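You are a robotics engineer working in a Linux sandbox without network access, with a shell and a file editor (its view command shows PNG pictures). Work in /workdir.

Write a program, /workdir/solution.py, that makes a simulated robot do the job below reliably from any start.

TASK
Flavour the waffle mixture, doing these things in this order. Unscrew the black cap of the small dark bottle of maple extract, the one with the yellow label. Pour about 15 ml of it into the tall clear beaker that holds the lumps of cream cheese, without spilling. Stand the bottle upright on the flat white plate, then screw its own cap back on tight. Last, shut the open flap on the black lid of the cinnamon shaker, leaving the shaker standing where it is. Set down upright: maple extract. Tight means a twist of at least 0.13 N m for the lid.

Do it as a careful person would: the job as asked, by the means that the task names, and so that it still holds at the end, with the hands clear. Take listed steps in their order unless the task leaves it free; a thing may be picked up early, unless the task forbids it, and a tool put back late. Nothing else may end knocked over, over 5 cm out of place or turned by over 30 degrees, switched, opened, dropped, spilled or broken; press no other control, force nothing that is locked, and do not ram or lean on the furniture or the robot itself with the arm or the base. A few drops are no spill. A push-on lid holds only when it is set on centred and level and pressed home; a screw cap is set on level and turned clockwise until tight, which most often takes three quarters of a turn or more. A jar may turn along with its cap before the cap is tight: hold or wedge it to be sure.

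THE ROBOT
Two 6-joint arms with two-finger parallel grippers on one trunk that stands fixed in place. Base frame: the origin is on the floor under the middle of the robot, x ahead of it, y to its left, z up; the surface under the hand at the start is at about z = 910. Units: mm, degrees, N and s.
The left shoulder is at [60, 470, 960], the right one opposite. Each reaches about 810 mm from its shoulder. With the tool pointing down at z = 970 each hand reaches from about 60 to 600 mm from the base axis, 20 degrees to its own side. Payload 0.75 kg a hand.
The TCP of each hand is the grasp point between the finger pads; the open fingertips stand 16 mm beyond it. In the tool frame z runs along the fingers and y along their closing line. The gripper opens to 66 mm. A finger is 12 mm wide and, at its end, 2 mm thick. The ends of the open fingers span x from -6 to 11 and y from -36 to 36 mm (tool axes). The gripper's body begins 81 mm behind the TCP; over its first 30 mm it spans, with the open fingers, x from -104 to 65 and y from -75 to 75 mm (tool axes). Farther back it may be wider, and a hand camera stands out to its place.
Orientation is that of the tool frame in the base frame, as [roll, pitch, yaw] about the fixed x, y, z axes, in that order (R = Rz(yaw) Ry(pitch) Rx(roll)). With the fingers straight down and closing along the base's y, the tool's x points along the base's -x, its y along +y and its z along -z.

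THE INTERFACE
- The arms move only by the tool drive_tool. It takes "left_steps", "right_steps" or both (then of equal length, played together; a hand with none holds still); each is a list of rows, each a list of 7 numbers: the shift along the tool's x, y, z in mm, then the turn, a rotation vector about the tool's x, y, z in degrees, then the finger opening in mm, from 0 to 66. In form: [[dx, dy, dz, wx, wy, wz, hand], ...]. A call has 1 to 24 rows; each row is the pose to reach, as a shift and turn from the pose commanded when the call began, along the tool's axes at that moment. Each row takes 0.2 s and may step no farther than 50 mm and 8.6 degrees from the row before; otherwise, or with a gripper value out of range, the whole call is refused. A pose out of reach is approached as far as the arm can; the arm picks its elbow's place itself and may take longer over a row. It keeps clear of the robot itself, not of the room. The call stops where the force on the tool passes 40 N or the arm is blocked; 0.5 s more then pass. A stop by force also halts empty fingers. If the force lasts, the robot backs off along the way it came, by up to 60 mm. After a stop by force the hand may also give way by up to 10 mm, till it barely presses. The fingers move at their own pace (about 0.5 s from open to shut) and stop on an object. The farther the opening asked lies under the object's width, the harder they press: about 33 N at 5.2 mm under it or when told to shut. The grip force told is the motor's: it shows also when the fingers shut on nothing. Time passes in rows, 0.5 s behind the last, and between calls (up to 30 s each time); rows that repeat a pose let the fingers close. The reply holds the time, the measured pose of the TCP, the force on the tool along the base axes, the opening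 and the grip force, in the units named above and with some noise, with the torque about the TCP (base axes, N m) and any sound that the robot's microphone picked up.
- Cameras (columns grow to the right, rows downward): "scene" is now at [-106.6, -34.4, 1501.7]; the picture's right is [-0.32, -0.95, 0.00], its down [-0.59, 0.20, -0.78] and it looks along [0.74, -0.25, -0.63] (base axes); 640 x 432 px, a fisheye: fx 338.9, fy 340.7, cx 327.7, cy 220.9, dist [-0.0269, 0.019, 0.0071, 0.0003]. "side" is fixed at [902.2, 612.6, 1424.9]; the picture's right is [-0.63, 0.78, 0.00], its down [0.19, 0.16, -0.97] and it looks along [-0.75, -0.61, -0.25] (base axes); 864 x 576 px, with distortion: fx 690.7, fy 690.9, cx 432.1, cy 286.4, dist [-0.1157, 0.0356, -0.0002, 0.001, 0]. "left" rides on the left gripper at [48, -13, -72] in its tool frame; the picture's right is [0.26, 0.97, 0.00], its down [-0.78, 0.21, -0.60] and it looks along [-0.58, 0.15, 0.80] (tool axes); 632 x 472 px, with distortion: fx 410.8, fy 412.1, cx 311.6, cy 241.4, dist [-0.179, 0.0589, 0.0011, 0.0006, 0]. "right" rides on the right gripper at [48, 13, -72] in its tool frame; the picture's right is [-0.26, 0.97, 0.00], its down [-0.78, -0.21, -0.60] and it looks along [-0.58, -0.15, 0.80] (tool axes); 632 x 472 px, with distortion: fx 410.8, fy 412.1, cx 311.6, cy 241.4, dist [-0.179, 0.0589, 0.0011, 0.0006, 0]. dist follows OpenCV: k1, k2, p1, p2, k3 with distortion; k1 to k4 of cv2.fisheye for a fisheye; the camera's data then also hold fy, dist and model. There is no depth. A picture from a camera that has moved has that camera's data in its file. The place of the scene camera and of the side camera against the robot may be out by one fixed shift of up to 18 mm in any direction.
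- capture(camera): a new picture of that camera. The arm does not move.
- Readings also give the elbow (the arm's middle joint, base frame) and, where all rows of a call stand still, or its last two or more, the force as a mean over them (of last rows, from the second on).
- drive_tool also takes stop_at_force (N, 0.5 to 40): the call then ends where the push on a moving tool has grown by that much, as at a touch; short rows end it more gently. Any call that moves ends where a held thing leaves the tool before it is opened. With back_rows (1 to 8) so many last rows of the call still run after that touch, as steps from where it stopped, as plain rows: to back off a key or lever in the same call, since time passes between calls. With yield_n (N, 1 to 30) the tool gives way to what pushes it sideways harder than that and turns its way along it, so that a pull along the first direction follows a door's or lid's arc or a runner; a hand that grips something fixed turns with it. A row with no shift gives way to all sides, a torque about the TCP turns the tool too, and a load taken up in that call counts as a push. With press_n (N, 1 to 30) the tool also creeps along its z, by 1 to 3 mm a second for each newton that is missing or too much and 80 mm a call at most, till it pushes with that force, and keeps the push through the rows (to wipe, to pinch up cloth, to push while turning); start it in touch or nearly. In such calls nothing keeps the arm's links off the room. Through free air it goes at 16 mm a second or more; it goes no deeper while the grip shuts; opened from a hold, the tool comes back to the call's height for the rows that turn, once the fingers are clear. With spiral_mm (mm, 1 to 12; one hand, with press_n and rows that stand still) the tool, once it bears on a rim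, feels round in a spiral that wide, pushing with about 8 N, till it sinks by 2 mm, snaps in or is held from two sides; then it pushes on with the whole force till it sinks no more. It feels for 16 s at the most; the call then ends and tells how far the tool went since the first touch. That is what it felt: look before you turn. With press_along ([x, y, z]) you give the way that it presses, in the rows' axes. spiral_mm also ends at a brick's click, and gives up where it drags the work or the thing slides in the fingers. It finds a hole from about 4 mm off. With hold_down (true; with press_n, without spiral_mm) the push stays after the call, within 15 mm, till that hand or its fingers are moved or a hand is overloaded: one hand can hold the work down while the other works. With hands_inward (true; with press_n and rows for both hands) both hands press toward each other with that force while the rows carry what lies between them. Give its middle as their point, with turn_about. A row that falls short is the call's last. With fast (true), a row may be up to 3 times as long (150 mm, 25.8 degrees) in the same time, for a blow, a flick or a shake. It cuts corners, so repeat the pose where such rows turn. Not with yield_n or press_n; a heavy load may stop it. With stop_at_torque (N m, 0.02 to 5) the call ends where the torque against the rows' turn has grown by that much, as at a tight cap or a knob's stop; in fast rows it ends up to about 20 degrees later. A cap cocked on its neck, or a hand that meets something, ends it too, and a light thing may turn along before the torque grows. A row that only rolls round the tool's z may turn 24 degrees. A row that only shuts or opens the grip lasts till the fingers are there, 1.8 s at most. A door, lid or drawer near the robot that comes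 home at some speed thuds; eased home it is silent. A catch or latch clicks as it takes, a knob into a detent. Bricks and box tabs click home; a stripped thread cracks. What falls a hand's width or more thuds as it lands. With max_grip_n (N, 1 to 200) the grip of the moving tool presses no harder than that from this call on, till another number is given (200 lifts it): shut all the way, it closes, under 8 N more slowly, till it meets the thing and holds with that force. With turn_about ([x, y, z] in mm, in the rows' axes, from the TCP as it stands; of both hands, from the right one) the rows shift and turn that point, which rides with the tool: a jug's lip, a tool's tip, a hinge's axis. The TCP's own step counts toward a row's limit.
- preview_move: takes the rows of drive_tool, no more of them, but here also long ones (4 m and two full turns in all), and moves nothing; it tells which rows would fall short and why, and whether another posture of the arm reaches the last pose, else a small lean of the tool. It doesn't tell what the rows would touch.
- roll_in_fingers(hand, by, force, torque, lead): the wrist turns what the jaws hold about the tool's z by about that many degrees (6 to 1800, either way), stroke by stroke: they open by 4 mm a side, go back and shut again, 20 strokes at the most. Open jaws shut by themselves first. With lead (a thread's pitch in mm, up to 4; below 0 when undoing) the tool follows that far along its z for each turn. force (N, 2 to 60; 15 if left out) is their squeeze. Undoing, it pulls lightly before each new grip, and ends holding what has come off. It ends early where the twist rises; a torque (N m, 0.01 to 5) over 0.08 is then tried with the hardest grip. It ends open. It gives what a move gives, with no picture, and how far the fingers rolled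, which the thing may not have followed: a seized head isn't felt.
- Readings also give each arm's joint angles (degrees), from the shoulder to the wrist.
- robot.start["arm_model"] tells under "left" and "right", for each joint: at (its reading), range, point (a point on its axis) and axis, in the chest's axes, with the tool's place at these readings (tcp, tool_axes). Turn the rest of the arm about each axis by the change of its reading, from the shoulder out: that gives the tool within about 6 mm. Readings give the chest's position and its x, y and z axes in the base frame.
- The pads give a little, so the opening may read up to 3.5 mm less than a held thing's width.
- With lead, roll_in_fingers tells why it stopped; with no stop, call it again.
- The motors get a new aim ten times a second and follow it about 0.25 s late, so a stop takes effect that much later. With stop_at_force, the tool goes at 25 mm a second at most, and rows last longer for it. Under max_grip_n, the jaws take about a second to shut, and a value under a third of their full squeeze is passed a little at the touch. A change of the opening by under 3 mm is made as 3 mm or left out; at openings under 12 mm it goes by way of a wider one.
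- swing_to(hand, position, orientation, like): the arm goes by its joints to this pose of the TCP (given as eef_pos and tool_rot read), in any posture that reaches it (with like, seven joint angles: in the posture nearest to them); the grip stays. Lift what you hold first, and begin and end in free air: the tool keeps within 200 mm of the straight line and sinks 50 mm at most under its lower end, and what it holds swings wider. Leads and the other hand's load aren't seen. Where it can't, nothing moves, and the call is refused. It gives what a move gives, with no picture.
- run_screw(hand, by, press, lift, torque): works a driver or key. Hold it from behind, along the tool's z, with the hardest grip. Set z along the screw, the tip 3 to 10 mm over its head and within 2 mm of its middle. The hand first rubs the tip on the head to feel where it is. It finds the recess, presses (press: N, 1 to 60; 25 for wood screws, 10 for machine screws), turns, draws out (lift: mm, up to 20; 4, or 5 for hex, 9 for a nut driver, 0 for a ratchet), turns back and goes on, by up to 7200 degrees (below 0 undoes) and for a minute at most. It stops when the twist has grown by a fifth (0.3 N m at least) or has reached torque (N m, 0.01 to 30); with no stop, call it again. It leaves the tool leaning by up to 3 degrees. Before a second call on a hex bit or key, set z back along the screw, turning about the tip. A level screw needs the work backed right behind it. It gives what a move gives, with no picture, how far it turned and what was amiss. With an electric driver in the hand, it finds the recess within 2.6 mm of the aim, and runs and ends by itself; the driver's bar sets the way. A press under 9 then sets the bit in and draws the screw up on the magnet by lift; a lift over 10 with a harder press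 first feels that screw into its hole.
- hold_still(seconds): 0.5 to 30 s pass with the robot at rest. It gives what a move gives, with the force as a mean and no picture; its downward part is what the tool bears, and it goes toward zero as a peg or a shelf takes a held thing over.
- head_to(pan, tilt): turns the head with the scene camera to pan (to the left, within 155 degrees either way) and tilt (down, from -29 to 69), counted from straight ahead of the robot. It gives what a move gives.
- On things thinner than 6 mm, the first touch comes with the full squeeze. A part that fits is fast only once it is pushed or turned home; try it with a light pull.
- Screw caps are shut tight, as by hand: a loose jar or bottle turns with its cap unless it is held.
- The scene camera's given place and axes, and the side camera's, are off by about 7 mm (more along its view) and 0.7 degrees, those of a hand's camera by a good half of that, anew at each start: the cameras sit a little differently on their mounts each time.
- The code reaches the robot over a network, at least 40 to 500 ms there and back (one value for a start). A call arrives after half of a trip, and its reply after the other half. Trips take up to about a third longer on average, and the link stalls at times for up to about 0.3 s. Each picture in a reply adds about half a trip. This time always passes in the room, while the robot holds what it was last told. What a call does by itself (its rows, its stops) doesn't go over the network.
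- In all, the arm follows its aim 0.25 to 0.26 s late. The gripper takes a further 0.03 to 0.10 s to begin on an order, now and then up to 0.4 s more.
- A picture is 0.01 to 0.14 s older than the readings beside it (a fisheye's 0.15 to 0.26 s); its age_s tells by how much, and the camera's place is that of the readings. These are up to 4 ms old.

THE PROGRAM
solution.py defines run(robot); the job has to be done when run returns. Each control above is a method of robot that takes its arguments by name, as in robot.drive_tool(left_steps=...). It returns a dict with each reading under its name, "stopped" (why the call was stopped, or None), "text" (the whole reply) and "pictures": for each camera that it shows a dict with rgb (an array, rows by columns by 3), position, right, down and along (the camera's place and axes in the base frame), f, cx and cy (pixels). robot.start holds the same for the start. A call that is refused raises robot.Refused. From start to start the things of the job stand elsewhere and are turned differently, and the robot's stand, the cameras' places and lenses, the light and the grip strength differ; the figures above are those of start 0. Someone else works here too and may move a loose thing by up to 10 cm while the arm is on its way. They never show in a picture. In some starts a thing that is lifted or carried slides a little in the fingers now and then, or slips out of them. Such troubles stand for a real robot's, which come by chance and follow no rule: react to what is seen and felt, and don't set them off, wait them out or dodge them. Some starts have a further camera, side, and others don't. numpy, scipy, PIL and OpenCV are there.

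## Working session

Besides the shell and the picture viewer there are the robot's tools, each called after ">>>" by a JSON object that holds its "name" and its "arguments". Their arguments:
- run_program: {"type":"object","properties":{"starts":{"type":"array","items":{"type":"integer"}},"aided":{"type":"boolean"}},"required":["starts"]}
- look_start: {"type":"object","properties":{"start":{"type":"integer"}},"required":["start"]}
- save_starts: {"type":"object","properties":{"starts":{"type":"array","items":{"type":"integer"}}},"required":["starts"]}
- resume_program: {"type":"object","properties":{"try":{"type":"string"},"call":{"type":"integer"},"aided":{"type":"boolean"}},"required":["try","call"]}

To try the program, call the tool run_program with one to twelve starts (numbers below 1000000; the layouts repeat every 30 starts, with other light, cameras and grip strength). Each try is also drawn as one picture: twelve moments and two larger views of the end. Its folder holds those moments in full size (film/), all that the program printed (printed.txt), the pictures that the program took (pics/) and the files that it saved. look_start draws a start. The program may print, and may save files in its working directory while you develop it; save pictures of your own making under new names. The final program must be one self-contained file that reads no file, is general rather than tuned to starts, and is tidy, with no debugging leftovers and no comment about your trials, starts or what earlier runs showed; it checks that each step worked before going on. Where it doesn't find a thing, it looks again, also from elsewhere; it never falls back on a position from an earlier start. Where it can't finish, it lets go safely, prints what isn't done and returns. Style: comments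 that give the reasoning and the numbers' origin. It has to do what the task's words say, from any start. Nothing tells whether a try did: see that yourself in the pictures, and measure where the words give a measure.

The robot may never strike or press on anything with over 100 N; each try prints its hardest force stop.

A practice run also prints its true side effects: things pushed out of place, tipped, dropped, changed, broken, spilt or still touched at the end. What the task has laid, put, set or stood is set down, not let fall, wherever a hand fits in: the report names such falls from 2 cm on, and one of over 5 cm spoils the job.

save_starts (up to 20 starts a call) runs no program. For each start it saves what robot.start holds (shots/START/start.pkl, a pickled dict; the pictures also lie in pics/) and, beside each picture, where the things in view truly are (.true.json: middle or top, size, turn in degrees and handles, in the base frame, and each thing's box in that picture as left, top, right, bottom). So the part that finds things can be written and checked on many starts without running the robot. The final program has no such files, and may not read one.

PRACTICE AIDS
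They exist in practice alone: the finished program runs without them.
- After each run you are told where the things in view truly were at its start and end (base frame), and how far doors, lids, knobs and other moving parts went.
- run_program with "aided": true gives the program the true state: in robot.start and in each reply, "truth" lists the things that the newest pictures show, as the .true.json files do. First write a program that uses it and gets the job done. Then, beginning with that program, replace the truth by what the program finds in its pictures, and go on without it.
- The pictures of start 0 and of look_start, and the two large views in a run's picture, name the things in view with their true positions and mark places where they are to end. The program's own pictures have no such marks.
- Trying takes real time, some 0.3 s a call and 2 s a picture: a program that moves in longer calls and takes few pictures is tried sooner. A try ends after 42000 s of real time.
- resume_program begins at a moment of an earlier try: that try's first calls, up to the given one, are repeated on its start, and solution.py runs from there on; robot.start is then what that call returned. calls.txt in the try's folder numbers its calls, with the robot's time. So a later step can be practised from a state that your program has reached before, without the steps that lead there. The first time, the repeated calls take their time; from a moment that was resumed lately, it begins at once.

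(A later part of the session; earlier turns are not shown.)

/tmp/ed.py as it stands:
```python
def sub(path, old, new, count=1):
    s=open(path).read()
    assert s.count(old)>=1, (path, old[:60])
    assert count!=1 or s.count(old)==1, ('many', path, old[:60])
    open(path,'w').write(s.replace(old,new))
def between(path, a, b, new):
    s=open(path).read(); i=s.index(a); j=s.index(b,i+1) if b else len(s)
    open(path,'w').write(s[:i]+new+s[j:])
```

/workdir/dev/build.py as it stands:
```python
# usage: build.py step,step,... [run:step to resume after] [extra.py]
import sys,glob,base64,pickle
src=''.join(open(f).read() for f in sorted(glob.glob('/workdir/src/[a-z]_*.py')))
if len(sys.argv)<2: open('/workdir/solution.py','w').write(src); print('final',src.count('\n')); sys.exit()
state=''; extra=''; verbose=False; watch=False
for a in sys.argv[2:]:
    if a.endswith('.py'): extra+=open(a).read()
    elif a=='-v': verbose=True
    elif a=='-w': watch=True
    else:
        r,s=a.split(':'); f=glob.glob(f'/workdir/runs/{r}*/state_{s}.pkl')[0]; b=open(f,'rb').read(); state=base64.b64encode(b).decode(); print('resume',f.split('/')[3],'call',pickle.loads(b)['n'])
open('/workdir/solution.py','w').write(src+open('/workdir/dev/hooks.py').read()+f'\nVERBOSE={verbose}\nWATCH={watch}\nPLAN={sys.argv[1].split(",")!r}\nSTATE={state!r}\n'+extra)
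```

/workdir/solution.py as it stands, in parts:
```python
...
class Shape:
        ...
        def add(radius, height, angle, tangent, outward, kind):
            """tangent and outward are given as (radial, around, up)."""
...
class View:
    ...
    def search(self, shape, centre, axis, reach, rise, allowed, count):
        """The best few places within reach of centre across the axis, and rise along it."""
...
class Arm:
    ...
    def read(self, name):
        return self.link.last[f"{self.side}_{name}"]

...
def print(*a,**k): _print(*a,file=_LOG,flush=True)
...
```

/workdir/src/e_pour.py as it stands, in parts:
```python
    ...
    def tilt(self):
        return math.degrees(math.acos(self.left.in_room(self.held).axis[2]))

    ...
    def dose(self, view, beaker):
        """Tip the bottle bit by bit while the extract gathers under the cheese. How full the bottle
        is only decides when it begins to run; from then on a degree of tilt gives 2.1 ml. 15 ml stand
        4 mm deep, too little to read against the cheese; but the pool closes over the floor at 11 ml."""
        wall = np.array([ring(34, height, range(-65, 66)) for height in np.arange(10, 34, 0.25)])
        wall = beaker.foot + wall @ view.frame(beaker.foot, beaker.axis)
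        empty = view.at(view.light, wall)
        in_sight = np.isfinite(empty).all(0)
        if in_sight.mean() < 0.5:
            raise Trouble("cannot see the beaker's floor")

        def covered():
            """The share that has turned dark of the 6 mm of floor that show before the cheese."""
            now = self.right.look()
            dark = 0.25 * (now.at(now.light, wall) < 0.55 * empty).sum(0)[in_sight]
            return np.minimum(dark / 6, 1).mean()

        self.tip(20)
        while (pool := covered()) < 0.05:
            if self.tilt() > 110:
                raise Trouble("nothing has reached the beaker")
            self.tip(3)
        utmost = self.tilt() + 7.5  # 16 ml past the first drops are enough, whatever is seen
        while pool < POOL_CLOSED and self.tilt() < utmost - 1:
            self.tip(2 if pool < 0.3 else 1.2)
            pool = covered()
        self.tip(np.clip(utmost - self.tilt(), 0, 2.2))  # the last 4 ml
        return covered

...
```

```bash
cd /workdir; cat src/d_job.py
```

```text
# --------------------------------------------------------------------------------------- job

# Each thing with the least score that it has in the scene camera's pictures.
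THINGS = {"bottle": (CAPPED, 0.42), "beaker": (DISTANT_BEAKER, 0.35), "plate": (PLATE, 0.45),
          "shaker": (SHAKER, 0.45)}
MOVED = 130.0  # someone may move a thing by 100 mm; the rest is for the cameras' errors
HEAD = (-8.0, 47.0)  # pan and tilt that take in all that the arms can reach
CAP_WIDTH = 23.0
# The right TCP over the bottle's foot: to hold the cap as deep as the shoulder lets the fingertips
# go, and to carry the bottle by its body, where it can slide by 25 mm and still be held.
TOP_GRIP, CARRY_GRIP = 90.0, 45.0
# Pressed down and turned, the fingers creep along the cap by 4 mm. From here they don't reach the
# shoulder, where they would turn the bottle itself and a loose cap would feel tight.
SCREW_GRIP = 98.0
BODY_GRIP = 22.0  # the same for the left hand, whose body then stays under the right one's
FALLEN_GRIP = 52.0  # across a bottle that lies on its side; this leaves room for the left fingers
# The bottle's foot where the hands meet: between the shoulders and short of the counter, where
# nothing can be in the way.
STATION = np.array([110.0, -40.0, 995.0])
CARRY = 1000.0  # the height at which its foot clears what lies on the counter
# What lies about on the counter, as one vast cylinder: its side is the nearest that the edge comes.
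CLUTTER = (9200.0, 0.0, 9000.0, COUNTER + 55)
WOUND, UNWOUND = 165.0, -165.0  # the right wrist's roll at either end of a stroke
CROSSED = 90.0  # and the roll, either way, at which the hands' fingers pass between each other
WRIST_DOWN, WRIST_UP = np.array([0, 0, 0, 0, 45, 0]), np.array([0, 0, 0, 0, -45, 0])
# The left TCP from the rim's middle while it pours. The mouth, 69 mm from the TCP, is then 15 mm
# short of the middle, as the stream curves onward, and the bottle stays 12 mm over the rim.
POUR_SIDE, POUR_HEIGHT, HOVER = 84.0, 42.0, 75.0
POOL_CLOSED = 0.7  # the dark share of the beaker's floor; glints on the ripples take up to a fifth
CAP_GRIP = 19.0  # TCP over the counter to pick the cap up, which leaves 3 mm under the fingertips
PRESS = 32.0  # as hard as the stop at 40 N allows, with the joints' friction in the reading
FINGERTIP = np.array([1.0, 0.0, 16.0])
CAMERA_UP = -160.0  # the left wrist's roll that puts its camera on top, short of the joint's stop
READY_ROLL = 35.0  # with the hand's pitch a tilt of 45 degrees; a full bottle runs from about 65


def capped_at(foot):
    """The standing bottle as an obstacle."""
    return [(*foot[:2], BOTTLE_RADIUS, foot[2] + CAPPED_HEIGHT)]


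class Job:
    def __init__(self, robot):
        self.link = Link(robot)
        self.left, self.right = Arm(self.link, "left"), Arm(self.link, "right")
        self.home = {arm: arm.order for arm in (self.left, self.right)}
        self.seen = {}  # where the scene camera last saw each thing's foot
        self.bias = np.zeros(3)  # from there to where the right hand finds it
        self.spot = None  # a bare place on the counter
        self.hanging = self.held = None  # the load of the right and of the left hand, in its tool's axes
        self.cap = self.stood = None  # where the cap and the open bottle were set down
        self.cap_error = 0.0  # by how much the camera misjudges the cap's depth in the fingers
        self.station = None  # both arms' joints as the cap came off

    # ---- finding things

    def place(self, name):
        return self.seen[name] + self.bias

    def sight(self, view, name, sure=False, anywhere=False):
        """Note where a thing shows in a scene picture: near its last place, if it has one. Where a
        hand may be hiding it, only a sure sighting counts."""
        shape, least = THINGS[name]

        def allowed(feet):
            """Within the arms' reach; this leaves out the white bowl and the bottles by the wall."""
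            by_right_hand = np.linalg.norm((feet - self.right.shoulder)[..., :2], axis=-1) < 640
            ahead = np.linalg.norm(feet[..., :2], axis=-1) < 760
            return (feet[..., 0] > 200) & (by_right_hand | (ahead & (name != "plate")))

        region = (self.seen[name], MOVED) if name in self.seen and not anywhere else ([450, -180, COUNTER], 680)
        found = view.find(shape, *region, lean=0.5, rise=0, allowed=allowed)
        if name == "bottle" and found.score < least and not sure:  # before something black, only its label shows
            found, least = view.find(LABELLED, *region, lean=0.5, rise=0, allowed=allowed), 0.66
        if in_sight := found.score > (0.6 if sure else least) and allowed(found.foot):
            self.seen[name] = at_height(found.foot, COUNTER)
        return in_sight

    def survey(self, *needed):
        """Look for all things; for those needed, again with the head turned if they don't show."""
        view = self.link.look("scene")
        missing = [name for name in THINGS if not self.sight(view, name, name not in needed) and name in needed]
        for pan, tilt in ((20, 5), (-20, -8), (0, 0)) if missing else ():
            self.turn_head(pan, tilt)
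            other = self.link.look("scene")
            missing = [name for name in missing if not self.sight(other, name, anywhere=True)]
        if missing:
            raise Trouble(f"cannot find the {missing[0]}")
        return view

    def turn_head(self, pan, tilt):
        self.link.call("head_to", pan=HEAD[0] + pan, tilt=HEAD[1] + tilt)
        self.link.call("hold_still", seconds=0.5)  # its pictures are up to 0.26 s old

    def tall_things(self):
        return [(*self.place("beaker")[:2], BEAKER_RADIUS, COUNTER + BEAKER_HEIGHT),
                (*self.place("shaker")[:2], SHAKER_RADIUS, COUNTER + SHAKER_HEIGHT + FLAP_LENGTH)]

    def travel(self, arm, tcp, axes, near=None, also=(), **how):
        arm.travel(arm.needed(tcp, axes, near), [CLUTTER, *self.tall_things(), *also], **how)

    def go_home(self, arm, also=()):
        arm.travel(self.home[arm], [CLUTTER, *self.tall_things(), *also])

    def bare_spot(self, view):
        """The place in easy reach of the right hand with the most plain, pale counter round it.
        The spot chosen before stays while it has room for the open fingers."""
        x, y = np.meshgrid(np.arange(150, 700, 4.0), np.arange(-850, -50, 4.0))
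        grid = np.stack([x, y, np.full_like(x, COUNTER)], -1)
        light = np.nan_to_num(view.at(view.light, grid - self.bias))
        plain = (light > 0.5) & (cv2.morphologyEx(light, cv2.MORPH_GRADIENT, np.ones((3, 3))) < 0.07)
        room = 4 * cv2.distanceTransform(np.pad(plain, 1).astype(np.uint8), cv2.DIST_L2, 5)[1:-1, 1:-1]
        # The rolling gripper sweeps 128 mm; it has to miss the beaker and a bottle on the plate.
        for name, berth in (("plate", 130), ("beaker", 170), ("shaker", 140)):
            room = np.minimum(room, np.linalg.norm(grid - self.place(name), axis=-1) - berth)
        if self.spot is None or room.flat[np.argmin(np.linalg.norm(grid - self.spot, axis=-1))] < 35:
            reach = np.linalg.norm((grid - self.right.shoulder)[..., :2], axis=-1)
            remote = np.abs(reach - 380) + 0.3 * np.linalg.norm(grid - self.place("plate"), axis=-1)
            worth = np.where((reach > 320) & (reach < 485), np.minimum(room, 80) - 0.05 * remote, 0)
            if worth.max() < 20:
                raise Trouble("no bare place on the counter")
            self.spot = grid.reshape(-1, 3)[np.argmax(worth)]
        return self.spot

    # ---- the bottle in the right hand

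    def down(self, point, roll=0.0):
        return aim(self.right.azimuth(point), 90, roll)

    def grasp_poses(self, foot, way):
        """For a way (pitch, swerve, roll, grip): the tool's axes, and two places to look from, on
        the camera's side, the grasp, and the lift, which draws in from the end of the reach. The
        middle of the pads, 8 mm beyond the TCP, meets the same height at any pitch."""
        pitch, swerve, roll, grip = way
        axes, inward = aim(self.right.azimuth(foot) + swerve, pitch, roll), flat(self.right.shoulder - foot)
        grasp = foot + UP * (grip - 8) - 8 * axes[:, 2]
        lifted = grasp + UP * (CARRY - COUNTER) + unit(inward) * np.clip(norm(inward) - 470, 0, 30)
        return axes, [grasp + axes @ [30, 0, -95], grasp + axes @ [10, 0, -45], grasp, lifted]

    def room_for(self, foot, way):
        """The least clearance in the poses of a grasp, if all of them are well within reach."""
        arm = self.right
        axes, places = self.grasp_poses(foot, way)
        postures = [arm.posture(tcp, axes, self.home[arm]) for tcp in places]
        if any(joints is None or joints[2] < 36 or joints[4] < 15 for joints in postures):
            return -math.inf
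        return arm.clearance(np.array(postures), self.tall_things()).min()

    def choose_grasp(self, foot, before):
        """Straight down and by the body if it can be; else pitched, turned or by the cap, as little
        as reach and room ask. Each drawback counts as so many mm of room."""
        ways = [(90, 0, roll, grip) for grip in (CARRY_GRIP, TOP_GRIP) for roll in range(-135, 136, 45)]
        # Set down any flatter than this, the body grip would straighten the wrist.
        ways += [(pitch, swerve, 0, grip) for grip, flattest in ((CARRY_GRIP, 50), (TOP_GRIP, 40))
                 for pitch in (75, 62, flattest) for swerve in range(-60, 61, 15)]
        best = (-math.inf, 0, None)
        for way in ways:
            pitch, swerve, roll, grip = way
            worth = 4 * (way == before) - (90 - pitch) / 5 - abs(swerve) / 15 - abs(roll) / 45 - 15 * (grip == TOP_GRIP)
            if worth + 35 > best[0] and (room := self.room_for(foot, way)) > 5:
                best = max(best, (worth + min(room, 35), room, way))
        if not best[2]:
            raise Trouble("no room or reach to take the bottle")
        return best[2]

    def see_standing(self, foot, reach, rise):
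        found = self.right.look().find(CAPPED, foot, reach, rise=rise)
        if found.score < 0.15:
            raise Lost("the bottle is not where it was seen")
        return self.right.plumb(found)

    def close_in(self):
        """Bring the open fingers round the bottle, looking before each step. Gives the bottle and
        the way to take it."""
        arm, foot = self.right, self.place("bottle")
        way = self.choose_grasp(foot, None)
        for _ in range(5):
            axes, places = self.grasp_poses(foot, way)
            self.travel(arm, places[0], axes, self.home[arm], capped_at(foot))
            before = self.seen["bottle"], foot, way
            in_sight = self.sight(self.link.look("scene"), "bottle")
            if norm(self.seen["bottle"] - before[0]) > 15:
                foot = self.place("bottle")
                way = self.choose_grasp(foot, way)
                continue
            found = self.see_standing(foot, 50, 20)
            foot = at_height(found.foot, COUNTER)
            if not in_sight and norm(foot - before[1]) > 20:  # it may have been moved behind the hand
                self.go_home(arm, capped_at(foot))
                self.survey("bottle")
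            self.bias = foot - self.seen["bottle"]  # the cameras' difference holds for all things
            way = self.choose_grasp(foot, way)
            if norm(foot - before[1]) < 15 and way == before[2]:
                break
        else:
            raise Lost("the bottle's place keeps changing")
        for step, within in ((1, 3), (2, 1.5), (2, 1.5)):
            axes, places = self.grasp_poses(found.foot, way)
            if norm(places[step] - arm.tcp) < 2.5:
                break
            arm.go(places[step], axes, within, speed=80)
            found = self.see_standing(found.foot, 12, 12)
        if norm(flat(found.foot - self.place("bottle"))) < 20:
            self.bias = flat(found.foot - self.seen["bottle"])
        return found, way

    def see_bottle(self, shape, bottle, standing):
        """The bottle between the open right fingers, within 20 mm of where it is thought to be."""
        for _ in range(2):
            found = self.right.look().find(shape, bottle.foot, 20, bottle.axis, lean=5, rise=18)
            if found.score > 0.2:
                return self.right.plumb(found) if standing else found
        raise Trouble("the bottle is not between the right hand's fingers")

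    def centre_on(self, shape, bottle, grip, standing=False):
        """Bring the TCP onto the bottle's axis, so far over its foot, and the tool in line with it."""
        arm = self.right
        for moves_left in (3, 2, 1, 0):
            bottle = self.see_bottle(shape, bottle, standing)
            seen = arm.in_hand(bottle)
            miss = seen.point(grip)
            if not moves_left or (norm(miss[:2]) < 1.7 and abs(miss[2]) < 2.5 and norm(seen.axis[:2]) < 0.035):
                return bottle
            arm.descend(bottle.point(grip), between(arm.axes[:, 2], -bottle.axis) @ arm.axes, within=1.2, speed=40)

    def pick_bottle(self):
        """Gives the way that the bottle was taken."""
        arm = self.right
        self.seen.pop("bottle", None)  # the hand itself may have moved it
        self.survey("bottle")
        found, way = self.close_in()
        axes, (_, _, grasp, lifted) = self.grasp_poses(found.foot, way)
        width = CAP_WIDTH if way[3] == TOP_GRIP else 2 * BOTTLE_RADIUS
        arm.set_fingers(0)
        arm.check_hold(width)
        self.hang(found)
        arm.go(arm.tcp + 20 * UP + 5 * unit(flat(found.foot - self.place("beaker"))), axes, within=10, speed=50)
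        arm.go(lifted, axes, within=10, speed=80)
        if arm.holds(width) and self.look_at_load() < 6:
            return way
        if arm.gap > CAP_WIDTH / 2:  # it hangs too low to be carried, so it goes back
            arm.go(grasp + 65 * UP, axes, speed=80)
            arm.lower(80)
        raise Lost("the bottle has slid in the fingers")

    def look_at_load(self):
        """Notes how the bottle hangs in the right hand now, and tells how far it has slid."""
        believed = self.right.in_room(self.hanging)
        seen = self.right.look().find(LABELLED, believed.point(-10), 10, believed.axis, lean=4, rise=20)
        if seen.score < 0.3:
            return 0.0
        self.hang(seen)
        return (believed.foot - seen.foot) @ believed.axis

    def start_over(self):
        """Open the right hand and take it out of the scene camera's way."""
        arm = self.right
        arm.set_fingers(OPEN)
        floor = STATION[2] if norm(flat(arm.tcp - STATION)) < 60 else COUNTER
        if (low := floor + CAPPED_HEIGHT + 40 - arm.tcp[2]) > 0:
            self.withdraw(np.clip(low, 45, 90))
        self.go_home(arm)

    def hang(self, bottle):
        self.hanging = self.right.in_hand(bottle)
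        self.right.load = [(*self.hanging.point(height), 24) for height in (18, 48)]

    def hang_cap(self, below):
        self.hanging, self.right.load = Found(below * UP, -UP, 1.0), [(0, 0, 8, 14)]

    def set_down(self, spot, look_again):
        """Stand what the right hand holds on a spot, which look_again() tells anew from above it."""
        arm = self.right

        def pose(height):
            axes = self.down(spot) @ between(self.hanging.axis, -UP)
            return spot + UP * height - axes @ self.hanging.foot, axes

        for _ in range(4):
            height = next((h for h in range(90, 40, -10) if arm.reaches(*pose(h))), 40)
            self.travel(arm, *pose(height), speed=120)
            spot, before = look_again(), spot
            if norm(spot - before) < 30:
                break
        else:
            raise Trouble("the place to set down on keeps changing")
        # The hand is truly up to 12 mm lower than it reads, and the load may have slid down.
        arm.go(*pose(28), speed=80)
        if not arm.lower(48):
            raise Trouble("found no ground to set down on")
        stood = arm.in_room(self.hanging).foot
        arm.set_fingers(OPEN)
        return stood

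    def set_aside(self):
        return self.set_down(self.spot, lambda: self.bare_spot(self.survey()))

    def withdraw(self, distance):
        self.right.go(self.right.tcp - distance * self.right.axes[:, 2], self.right.axes, within=10, speed=80)

    def see_fallen(self, near):
        """The bottle on its side, or None. From afar a standing one looks half like it."""
        view = self.link.look("scene")
        lying = view.find_lying(CAPPED, at_height(near, COUNTER + BOTTLE_RADIUS), 300)
        standing = view.find(CAPPED, at_height(lying.foot, COUNTER), 100, lean=0.5, rise=0)
        if lying.score < max(standing.score, THINGS["bottle"][1]):
            return None
        sight = lying.point(CAPPED.middle) - view.eye  # surer than the distance
        middle = view.eye + sight * (COUNTER + BOTTLE_RADIUS - view.eye[2]) / sight[2] + self.bias
        axis = unit(flat(lying.axis))  # its slope is up to 8 degrees off in this picture
        return Found(middle - CAPPED.middle * axis, axis, lying.score)

    def across(self, bottle, pitch, swerve):
        """The place and the way to close the fingers across a lying bottle, with their tips about
        8 mm over the counter. The camera is on the foot's side, or under a pitched hand."""
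        under = bottle.point(FALLEN_GRIP if pitch == 90 else 35) - BOTTLE_RADIUS * UP
        roll = bearing(-bottle.axis @ aim(self.right.azimuth(under) + swerve, pitch))
        if pitch == 90:  # square to the bottle, which slopes where one end rests on something
            slope = math.degrees(math.asin(bottle.axis[2]))
            return under, (90 - slope, -np.clip(roll, UNWOUND, WOUND), 0, BOTTLE_RADIUS + 4)
        return under, (pitch, swerve, (roll + 90) % 180 - 90, BOTTLE_RADIUS + 9)

    def choose_slant(self, bottle):
        """The pitch and swerve to take a lying bottle: from above, or with the fingertips nearly level."""

        def dip(slant):
            """By how many mm one open fingertip is lower than the middle between them."""
            return OPEN / 2 * abs(self.grasp_poses(*self.across(bottle, *slant))[0][2, 1])

        for slant in [(90, 0), *sorted(itertools.product((75, 62, 50), range(-60, 61, 10)), key=dip)]:
            if dip(slant) < 10 and self.room_for(*self.across(bottle, *slant)) > 0:
                return slant
        raise Trouble("no room or reach to take the fallen bottle")

    def see_lying(self, bottle, reach):
        found = self.right.look().find_lying(CAPPED, bottle.point(CAPPED.middle), reach)
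        if found.score < 0.3:
            raise Lost("the bottle does not lie where it was seen")
        return found

    def fetch_fallen(self, bottle):
        """Taken from straight above, it is upright in a level hand and goes to the station.
        If it can only be taken aslant, it is laid on the bare spot. Tells which was done."""
        arm = self.right
        for _ in range(2):
            slant = self.choose_slant(bottle)
            axes, places = self.grasp_poses(*self.across(bottle, *slant))
            self.travel(arm, places[0], axes, self.home[arm])
            bottle = self.see_lying(bottle, 50)
            axes, places = self.grasp_poses(*self.across(bottle, *slant))
            if all(arm.reaches(place, axes) for place in places[1:]):
                break
        arm.descend(places[1], axes, within=2, speed=60)
        under, way = self.across(self.see_lying(bottle, 12), *slant)
        grasp, lifted = self.grasp_poses(under, way)[1][2:]
        arm.descend(grasp, arm.axes, within=2, speed=60)
        arm.set_fingers(0)
        arm.check_hold(2 * BOTTLE_RADIUS)
        if from_above := slant[0] == 90:
            self.hang(arm.in_room(Found(np.array([FALLEN_GRIP, 0, 4]), np.array([-1.0, 0, 0]), 1.0)))
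        else:
            self.hang(Found(under, UP, 1.0))
        arm.go(lifted, axes, within=10, speed=80)
        if from_above:
            self.reach_in(arm, STATION + FALLEN_GRIP * UP, aim(arm.azimuth(STATION), 0))
            arm.check_hold(2 * BOTTLE_RADIUS)
        else:
            self.set_aside()
        return from_above

    def fetch_standing(self):
        """The left hand can take a standing bottle only if the right one holds its body from
        straight above. A bottle that allows no such grip is first moved to the bare spot."""
        for _ in range(3):
            pitch, _, _, grip = self.pick_bottle()
            if pitch == 90 and grip == CARRY_GRIP:
                self.travel(self.right, STATION + CARRY_GRIP * UP, self.down(STATION, CROSSED), speed=120)
                self.look_at_load()
                return True
            self.set_aside()
            self.withdraw(95)
        return False

    def fetch_bottle(self):
        self.turn_head(0, 0)
        self.bare_spot(self.survey(*THINGS))
        fallen = None
        for _ in range(8):
            with contextlib.suppress(Lost):
                if self.fetch_fallen(fallen) if fallen else self.fetch_standing():
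                    return
            left_at = self.right.tcp
            self.start_over()
            fallen = self.see_fallen(left_at)
        raise Trouble("cannot get hold of the bottle")

    # ---- two hands at the station

    def reach_in(self, arm, tcp, axes):
        """The wrist bends up for a level hand so near the shoulder. The arm turns first, folded."""
        ready = arm.needed(tcp, axes, WRIST_UP)
        arm.travel(np.r_[ready[0], self.home[arm][1:]], [CLUTTER, *self.tall_things()])
        arm.swing(ready)

    def release(self, arm):
        """A level hand lets go, and leaves the way it came."""
        arm.set_fingers(OPEN)
        arm.go(arm.tcp - 100 * arm.axes[:, 2], arm.axes, within=10, speed=80)
        arm.swing(np.r_[arm.joints[0], self.home[arm][1:]])
        self.go_home(arm)

    def hand_to_left(self):
        left, right = self.left, self.right
        bottle = right.in_room(self.hanging)
        axes = aim(left.azimuth(STATION), 0)
        self.reach_in(left, bottle.point(BODY_GRIP) - 100 * axes[:, 2], axes)
        for back, reach in ((50, 50), (0, 12), (0, 8)):
            bottle = left.look().find(LABELLED, bottle.foot, reach, bottle.axis, lean=4, rise=reach)
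            if bottle.score < 0.2:
                raise Trouble("the left hand cannot see the bottle")
            level = between(UP, bottle.axis) @ axes
            left.go(bottle.point(BODY_GRIP) - back * level[:, 2], level, within=4 if back else 2, speed=80)
        left.set_fingers(0)
        if not left.holds(2 * BOTTLE_RADIUS):
            raise Trouble("the left hand has missed the bottle")
        self.held = Found(np.array([BODY_GRIP, 0, 0]), np.array([-1.0, 0, 0]), 1.0)
        left.load = [(-height, 0, 0, 22) for height in (-4, 23, 50)]

    def unscrew(self):
        left, right = self.left, self.right
        bottle = right.in_room(self.hanging)
        self.station = {left: left.joints,
                        right: right.needed(bottle.point(TOP_GRIP), self.down(STATION, UNWOUND), WRIST_DOWN)}
        if right.joints[4] < 0:  # it has brought a fallen bottle
            self.release(right)
            self.travel(right, bottle.point(TOP_GRIP + 65), self.down(STATION, CROSSED), also=capped_at(bottle.foot))
        right.set_fingers(OPEN)
        right.go(bottle.point(TOP_GRIP + 8), right.axes, speed=80)
        right.roll_to(WOUND)
        self.centre_on(CAPPED, bottle, TOP_GRIP)  # a grip off the roll's axis would wrench the bottle
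        right.set_fingers(0)
        for _ in range(4):
            right.shift(2 * UP, UNWOUND - right.order[5], turn=50)
            self.station = {arm: arm.joints for arm in (left, right)}
            # A cap that is off lets the hands part; one still on its thread takes the bottle along.
            apart, order = right.tcp[2] - left.tcp[2], right.order
            right.go(right.tcp + 22 * UP, right.axes, within=30, speed=30)
            if right.tcp[2] - left.tcp[2] > apart + 13 and right.holds(CAP_WIDTH):
                self.hang_cap(16)
                return left.check_hold(2 * BOTTLE_RADIUS)
            right.drive(order, speed=30)
            right.set_fingers(CAP_WIDTH + 15)
            right.roll_to(WOUND)
            right.set_fingers(0)
        raise Trouble("the cap does not come off")

    def park_cap(self):
        self.right.go(self.right.tcp + 30 * UP, self.right.axes, within=10)
        self.cap = at_height(self.set_aside(), COUNTER)
        self.withdraw(90)

    def open_bottle(self):
        self.fetch_bottle()
        self.hand_to_left()
        self.unscrew()
        self.park_cap()
```

```bash
cd /workdir; cat src/f_cap.py src/g_flap.py
```

```text
    # ---- back to the right hand and onto the plate

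    def hand_back(self):
        """Both arms return to the postures in which the cap came off, where the right hand has the
        neck between its open fingers and sees what is left to correct."""
        right = self.right
        self.back_to_station()
        neck, down = right.forward(self.station[right])[:2]
        bottle = Found(neck - (TOP_GRIP + 4) * UP, UP, 1.0)  # an unscrewed cap stands 4 mm higher
        self.travel(right, neck + 65 * UP, down, self.station[right], [(*neck[:2], 40, neck[2])])
        right.go(neck + 10 * UP, down, speed=60)
        for _ in range(3):
            bottle = self.centre_on(UNCAPPED, bottle, BOTTLE_HEIGHT + 6)
            right.roll_to(-CROSSED)
            right.go(bottle.point(CARRY_GRIP), right.axes, within=2, speed=50)
            right.set_fingers(0)
            if right.holds(2 * BOTTLE_RADIUS):
                self.hang(bottle)
                self.release(self.left)
                return self.look_at_load()
            right.set_fingers(OPEN)
            self.withdraw(BOTTLE_HEIGHT + 12 - CARRY_GRIP)
            right.roll_to(UNWOUND)
        raise Trouble("the right hand cannot take the bottle back")

    def plate_spot(self, foot):
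        """The plate's middle; if that is at the end of the hand's reach, a nearer part of its floor."""
        inward = flat(self.right.shoulder - foot)
        return at_height(foot + unit(inward) * np.clip(norm(inward) - 490, 0, 25), COUNTER + PLATE_FLOOR)

    def look_at_plate(self):
        self.survey("plate")
        foot = self.place("plate")
        if norm(flat(foot - self.right.tcp)) < 60:
            rim = self.right.look().find(PLATE_RIM, foot, 30, lean=1, rise=10)
            foot = rim.foot if rim.score > 0.35 else foot
        return self.plate_spot(foot)

    def stand_on_plate(self):
        self.hand_back()
        stood = self.set_down(self.plate_spot(self.place("plate")), self.look_at_plate)
        # With empty fingers the whole bottle shows: its height, and by its lean the wrist's own.
        self.right.go(stood + UP * (BOTTLE_HEIGHT + 12), self.right.axes, speed=80)
        self.right.roll_to(UNWOUND)
        self.stood = self.centre_on(UNCAPPED, Found(stood, UP, 1.0), BOTTLE_HEIGHT + 6, standing=True).foot
        self.withdraw(45)

    # ---- the cap goes back on

    def seek(self, name, shape, near, height, roll, **doubt):
        """Find a thing from above with the right hand's camera, all round if it has been moved."""
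        arm = self.right
        for reach, turn in ((25, roll), (130, 0), (130, 120), (130, -120)):
            axes = self.down(near, turn)
            rise = next((h for h in range(60, 0, -10) if reach > 25 and arm.reaches(near + UP * (height + h), axes)), 0)
            self.travel(arm, near + UP * (height + rise), axes, also=capped_at(self.stood), speed=120)
            found = arm.look().find(shape, near, reach, **doubt)
            if found.score > 0.2:
                return found
        raise Trouble(f"cannot find the {name} again")

    def cap_depth(self):
        """How far the held cap's rim seems to be beyond the TCP. The line of sight to its top is
        surer than the distance, so it is cut with the tool's axis."""
        arm = self.right
        cap = arm.in_room(self.hanging)
        cap = arm.in_hand(arm.look().find(CAP_TOP, cap.foot - 4 * UP, 3, cap.axis, lean=2, rise=10))
        if cap.score < 0.3:
            return self.hanging.foot[2] + self.cap_error
        sight = cap.point(CAP_HEIGHT) - arm.eye
        return arm.eye[2] - sight[2] * (arm.eye[:2] @ sight[:2]) / (sight[:2] @ sight[:2]) + CAP_HEIGHT

    def pick_cap(self):
        """Two grips, a quarter turn apart, slide the cap onto the axis that the wrist rolls about."""
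        arm = self.right
        for _ in range(4):
            cap = self.seek("cap", CAP, self.cap, 90, 0, lean=2, rise=12)
            self.cap = at_height(cap.foot, self.cap[2])
            if norm(flat(cap.foot - arm.tcp)) > 25:
                continue
            axes = self.down(cap.foot)
            arm.go(cap.foot + 45 * UP, axes, within=2, speed=80)
            cap = arm.look().find(CAP, cap.foot, 10, lean=1, rise=6)
            if cap.score < 0.3:
                continue
            arm.descend(cap.foot + UP * CAP_GRIP, axes, within=1.5, speed=40)
            arm.set_fingers(0)
            if arm.holds(CAP_WIDTH):
                arm.set_fingers(CAP_WIDTH + 10)
                arm.roll_to(arm.order[5] - 90)
                arm.set_fingers(0)
            if arm.holds(CAP_WIDTH):
                self.hang_cap(arm.tcp[2] - cap.foot[2])
                self.cap_error = self.cap_depth() - self.hanging.foot[2]
                arm.go(arm.tcp + 20 * UP, arm.axes, within=10, speed=50)
                arm.go(arm.tcp + 50 * UP, arm.axes, within=10, speed=80)
                return arm.check_hold(CAP_WIDTH)
            arm.set_fingers(OPEN)
        raise Trouble("cannot pick the cap up")

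    def find_mouth(self):
        """With the cap hovering over it, and the wrist rolled as it will be to set the cap on, since
        the hand sags toward its heavy side. The cap hides the neck, so the bottle's height and lean
        are taken as known. Also notes whether the cap has slid in the fingers."""
        arm, height = self.right, BOTTLE_HEIGHT + CAP_HEIGHT + 25
        for _ in range(5):
            bottle = self.seek("bottle", UNCAPPED, self.stood, height, UNWOUND, lean=0.1, rise=0.2)
            self.stood = at_height(bottle.foot, self.stood[2])
            if norm(flat(bottle.foot - arm.tcp)) < 6:
                break
        arm.check_hold(CAP_WIDTH)
        self.hang_cap(max(self.cap_depth() - self.cap_error, self.hanging.foot[2] - 1))  # it only slides out
        return self.stood + BOTTLE_HEIGHT * UP

    def bottle_came_along(self):
        """Whether the bottle hangs from the lifted cap, which then has gone on unnoticed. Seen from
        above, the label's height is good to about 12 mm."""
        label = self.right.look().find(LABELLED, self.stood + 30 * UP, 6, lean=2, rise=14)
        return label.score > 0.35 and label.foot[2] > self.stood[2] + 20

    def set_cap_on(self):
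        """The cap has little over a millimetre of play. Where it lands on the lip, it is lifted and
        tried beside; it is on when it has sunk over the neck, which it does by 11 mm."""
        arm = self.right
        # A honeycomb of places from the middle outward, and farther along the camera's line of sight.
        # The hand drifts outward by 1.2 mm as it comes down.
        nudges = sorted(([1.9 * (i + j / 2), 1.65 * j, 0] for i in range(-3, 4) for j in range(-2, 3)),
                        key=lambda nudge: math.hypot(0.7 * nudge[0], nudge[1])) - np.array([1.2, 0, 0])
        for count in (7, 15, 15, 15):
            mouth = self.find_mouth()
            axes = self.down(mouth, UNWOUND)
            touches = [mouth[2] + self.hanging.foot[2]]  # the TCP's height at the lip: as seen, then as felt
            for nudge in nudges[:count] @ axes.T:
                lip = np.median(touches[-3:])
                landing = arm.needed(at_height(mouth + nudge, lip), axes)
                arm.go(*arm.on_arc(landing, 16), within=3, speed=40)
                arm.sink_to(lip + 6)
                over = max(arm.tcp[2] - lip, 4)
                arm.trim(*arm.on_arc(landing, over), 0.6)
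                arm.lower(over + 16, by_shoulder=True)
                if arm.tcp[2] < lip - 6:
                    return arm.set_fingers(OPEN)
                touches.append(arm.tcp[2])
            arm.go(*arm.on_arc(landing, 25), within=5, speed=40)
            if self.bottle_came_along():
                arm.lower(45, by_shoulder=True)
                return arm.set_fingers(OPEN)
        raise Trouble("the cap does not go onto the neck")

    def screw_stroke(self, force):
        """Turn clockwise while pressing down, then let go. Tells whether the twist read 0.17 N m or
        more over 160 degrees; with a cap that still runs, it reads 0.08, mostly the wrist's friction."""
        arm = self.right
        resting, twists, tight = arm.order, [], False
        for _ in range(4):
            arm.bear_down(force)
        while arm.order[5] < WOUND - 1 and not tight:
            if arm.bear_down(force, min(40, WOUND - arm.order[5])):
                twists.append(arm.read("wrist_torque")[2])
            tight = len(twists) > 3 and np.mean(twists[-4:]) > 0.17
        arm.drive(np.r_[resting[:5], arm.joints[5]], speed=40)
        arm.set_fingers(OPEN)
        return tight

    def screw_tight(self):
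        """The left hand seldom reaches the plate. Pressed onto it with 30 N, the bottle slips only
        at about 0.2 N m, so a cap that takes it along in two fresh grips running is tight. A light
        stroke first runs the cap down its thread."""
        arm, proofs = self.right, 0
        for force in [12] + 6 * [PRESS]:
            arm.roll_to(UNWOUND)
            self.stood = self.centre_on(CAPPED, Found(self.stood, UP, 1.0), SCREW_GRIP, standing=True).foot
            arm.set_fingers(0)
            arm.check_hold(CAP_WIDTH)  # the bare neck is 17 mm wide
            proofs = proofs + 1 if self.screw_stroke(force) and force == PRESS else 0
            if proofs == 2:
                return
        raise Trouble("the cap does not tighten")

    def cap_bottle(self):
        for _ in range(3):
            try:
                self.pick_cap()
                self.set_cap_on()
                self.screw_tight()
                break
            except Lost:  # it will lie under the place where the hand stopped
                self.cap = at_height(self.right.tcp, COUNTER)
                self.right.set_fingers(OPEN)
        else:
            raise Trouble("the cap keeps slipping from the fingers")
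        self.withdraw(45)
        self.see_bottle(CAPPED, Found(self.stood, UP, 1.0), standing=True)
        self.go_home(self.right, capped_at(self.stood))

    # ---- the shaker

    def look_at_lid(self):
        """The lid's middle, a vector toward its open half, and the tool's axes. Pitched, and rolled
        to have its camera on top, the hand looks straight down and reaches farthest."""
        arm = self.left
        for _ in range(4):
            self.survey("shaker")
            lid = self.place("shaker") + UP * SHAKER_HEIGHT
            beyond = lid + 90 * UP + 50 * heading(arm.azimuth(lid))
            pitch = next((p for p in (55, 45) if arm.reaches(beyond, aim(arm.azimuth(lid), p, CAMERA_UP))), 35)
            for height, reach in ((90, 60), (55, 15)):
                axes = aim(arm.azimuth(lid), pitch, CAMERA_UP)
                self.travel(arm, lid + height * UP - axes @ FINGERTIP, axes, self.home[arm])
                view = arm.look()
                found = view.find(LID, lid, reach, lean=2, rise=reach / 3 + 5)
                lid = found.foot
                if found.score < 0.3:
                    break
            else:
                # The open half is a brown sieve; the rest is black.
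                angles = np.arange(0, 360, 10)
                top = lid + np.array([ring(radius, -2, angles) for radius in range(10, 25, 2)])
                r, g, _ = view.at(view.rgb, top).T
                return lid, np.nan_to_num(r - g).mean(1) @ [heading(angle) for angle in angles], axes
            self.go_home(arm)
        raise Trouble("the left hand cannot see the shaker")

    def press_home(self):
        """Press harder and harder till it clicks. A catch may take 40 N at the flap's very edge, and
        so 60 N farther in. A steady push ends at the arm's stop, so brief ones are added to it."""
        arm, heard = self.left, self.link.heard
        heard.clear()
        arm.lower(32)
        for brief in (12, 24, 36):
            for force in (10, 18, 26, 26):
                if "click" not in heard:
                    arm.bear_down(force)
            if "click" not in heard:
                arm.push(brief)
        return "click" in heard

    def shut_flap(self):
        """The flap is hinged across the lid's middle. The shut fingers come down behind it, fold it
        over and press near its edge, which is still over the shaker's foot."""
        arm, open_side = self.left, np.zeros(3)
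        for edge in (19, 22, 16):
            lid, brown, axes = self.look_at_lid()
            open_side += brown  # a flap that is nearly down hides the sieve
            forward, tip_on_lid = unit(open_side), lid - axes @ FINGERTIP
            arm.set_fingers(0)
            for ahead, height in ((-25, 50), (-25, 24), (edge, 22)):
                arm.go(tip_on_lid + ahead * forward + UP * height, axes, within=2.5, speed=50)
            shut = self.press_home()
            arm.go(tip_on_lid + edge * forward + UP * 60, axes, within=10, speed=60)
            arm.set_fingers(OPEN)
            if shut:
                return self.go_home(arm)
        raise Trouble("the flap does not click shut")
```

```bash
cd /workdir; cp -r src src_bak_1030; cat > /tmp/e1.py <<'EOF'
exec(open('/tmp/ed.py').read())
sub('/workdir/src/e_pour.py','but the pool closes over the floor at 11 ml.','but the pool closes over the floor at 10 ml.')
sub('/workdir/src/e_pour.py','np.clip(utmost - self.tilt(), 0, 2.2))  # the last 4 ml','np.clip(utmost - self.tilt(), 0, 2.5))  # the last 5 ml')
EOF
python3 /tmp/e1.py; python3 dev/build.py; awk 'length>120{print FILENAME": "FNR": "length}' solution.py
python3 - <<'EOF'
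import ast,re,collections
s=open('/workdir/solution.py').read(); t=ast.parse(s)
names=collections.Counter(re.findall(r'[A-Za-z_]\w*',s))
defs=set()
for n in ast.walk(t):
    if isinstance(n,(ast.FunctionDef,ast.ClassDef)): defs.add(n.name)
    if isinstance(n,ast.Name) and isinstance(n.ctx,ast.Store): defs.add(n.id)
    if isinstance(n,ast.Attribute) and isinstance(n.ctx,ast.Store): defs.add(n.attr)
print('once only:',[d for d in defs if names[d]<2])
# unused locals / args
for f in ast.walk(t):
    if isinstance(f,ast.FunctionDef):
        st={n.id for n in ast.walk(f) if isinstance(n,ast.Name) and isinstance(n.ctx,ast.Store)}|{a.arg for a in f.args.args}
        ld={n.id for n in ast.walk(f) if isinstance(n,ast.Name) and isinstance(n.ctx,ast.Load)}
        u=st-ld-{'_','self'}
        if u: print(f.name,u)
print([l for l in s.splitlines() if re.search(r'truth|open\(|pickle|start \d|trial|debug|print\(',l)])
EOF
```

```text
final 1682
once only: []
['            print(f"Not done: {name}: {trouble}.")', '                print(f"Not done: {name}.")', '                print(f"The hands stay as they are, rather than drop anything: {trouble}.")']
```

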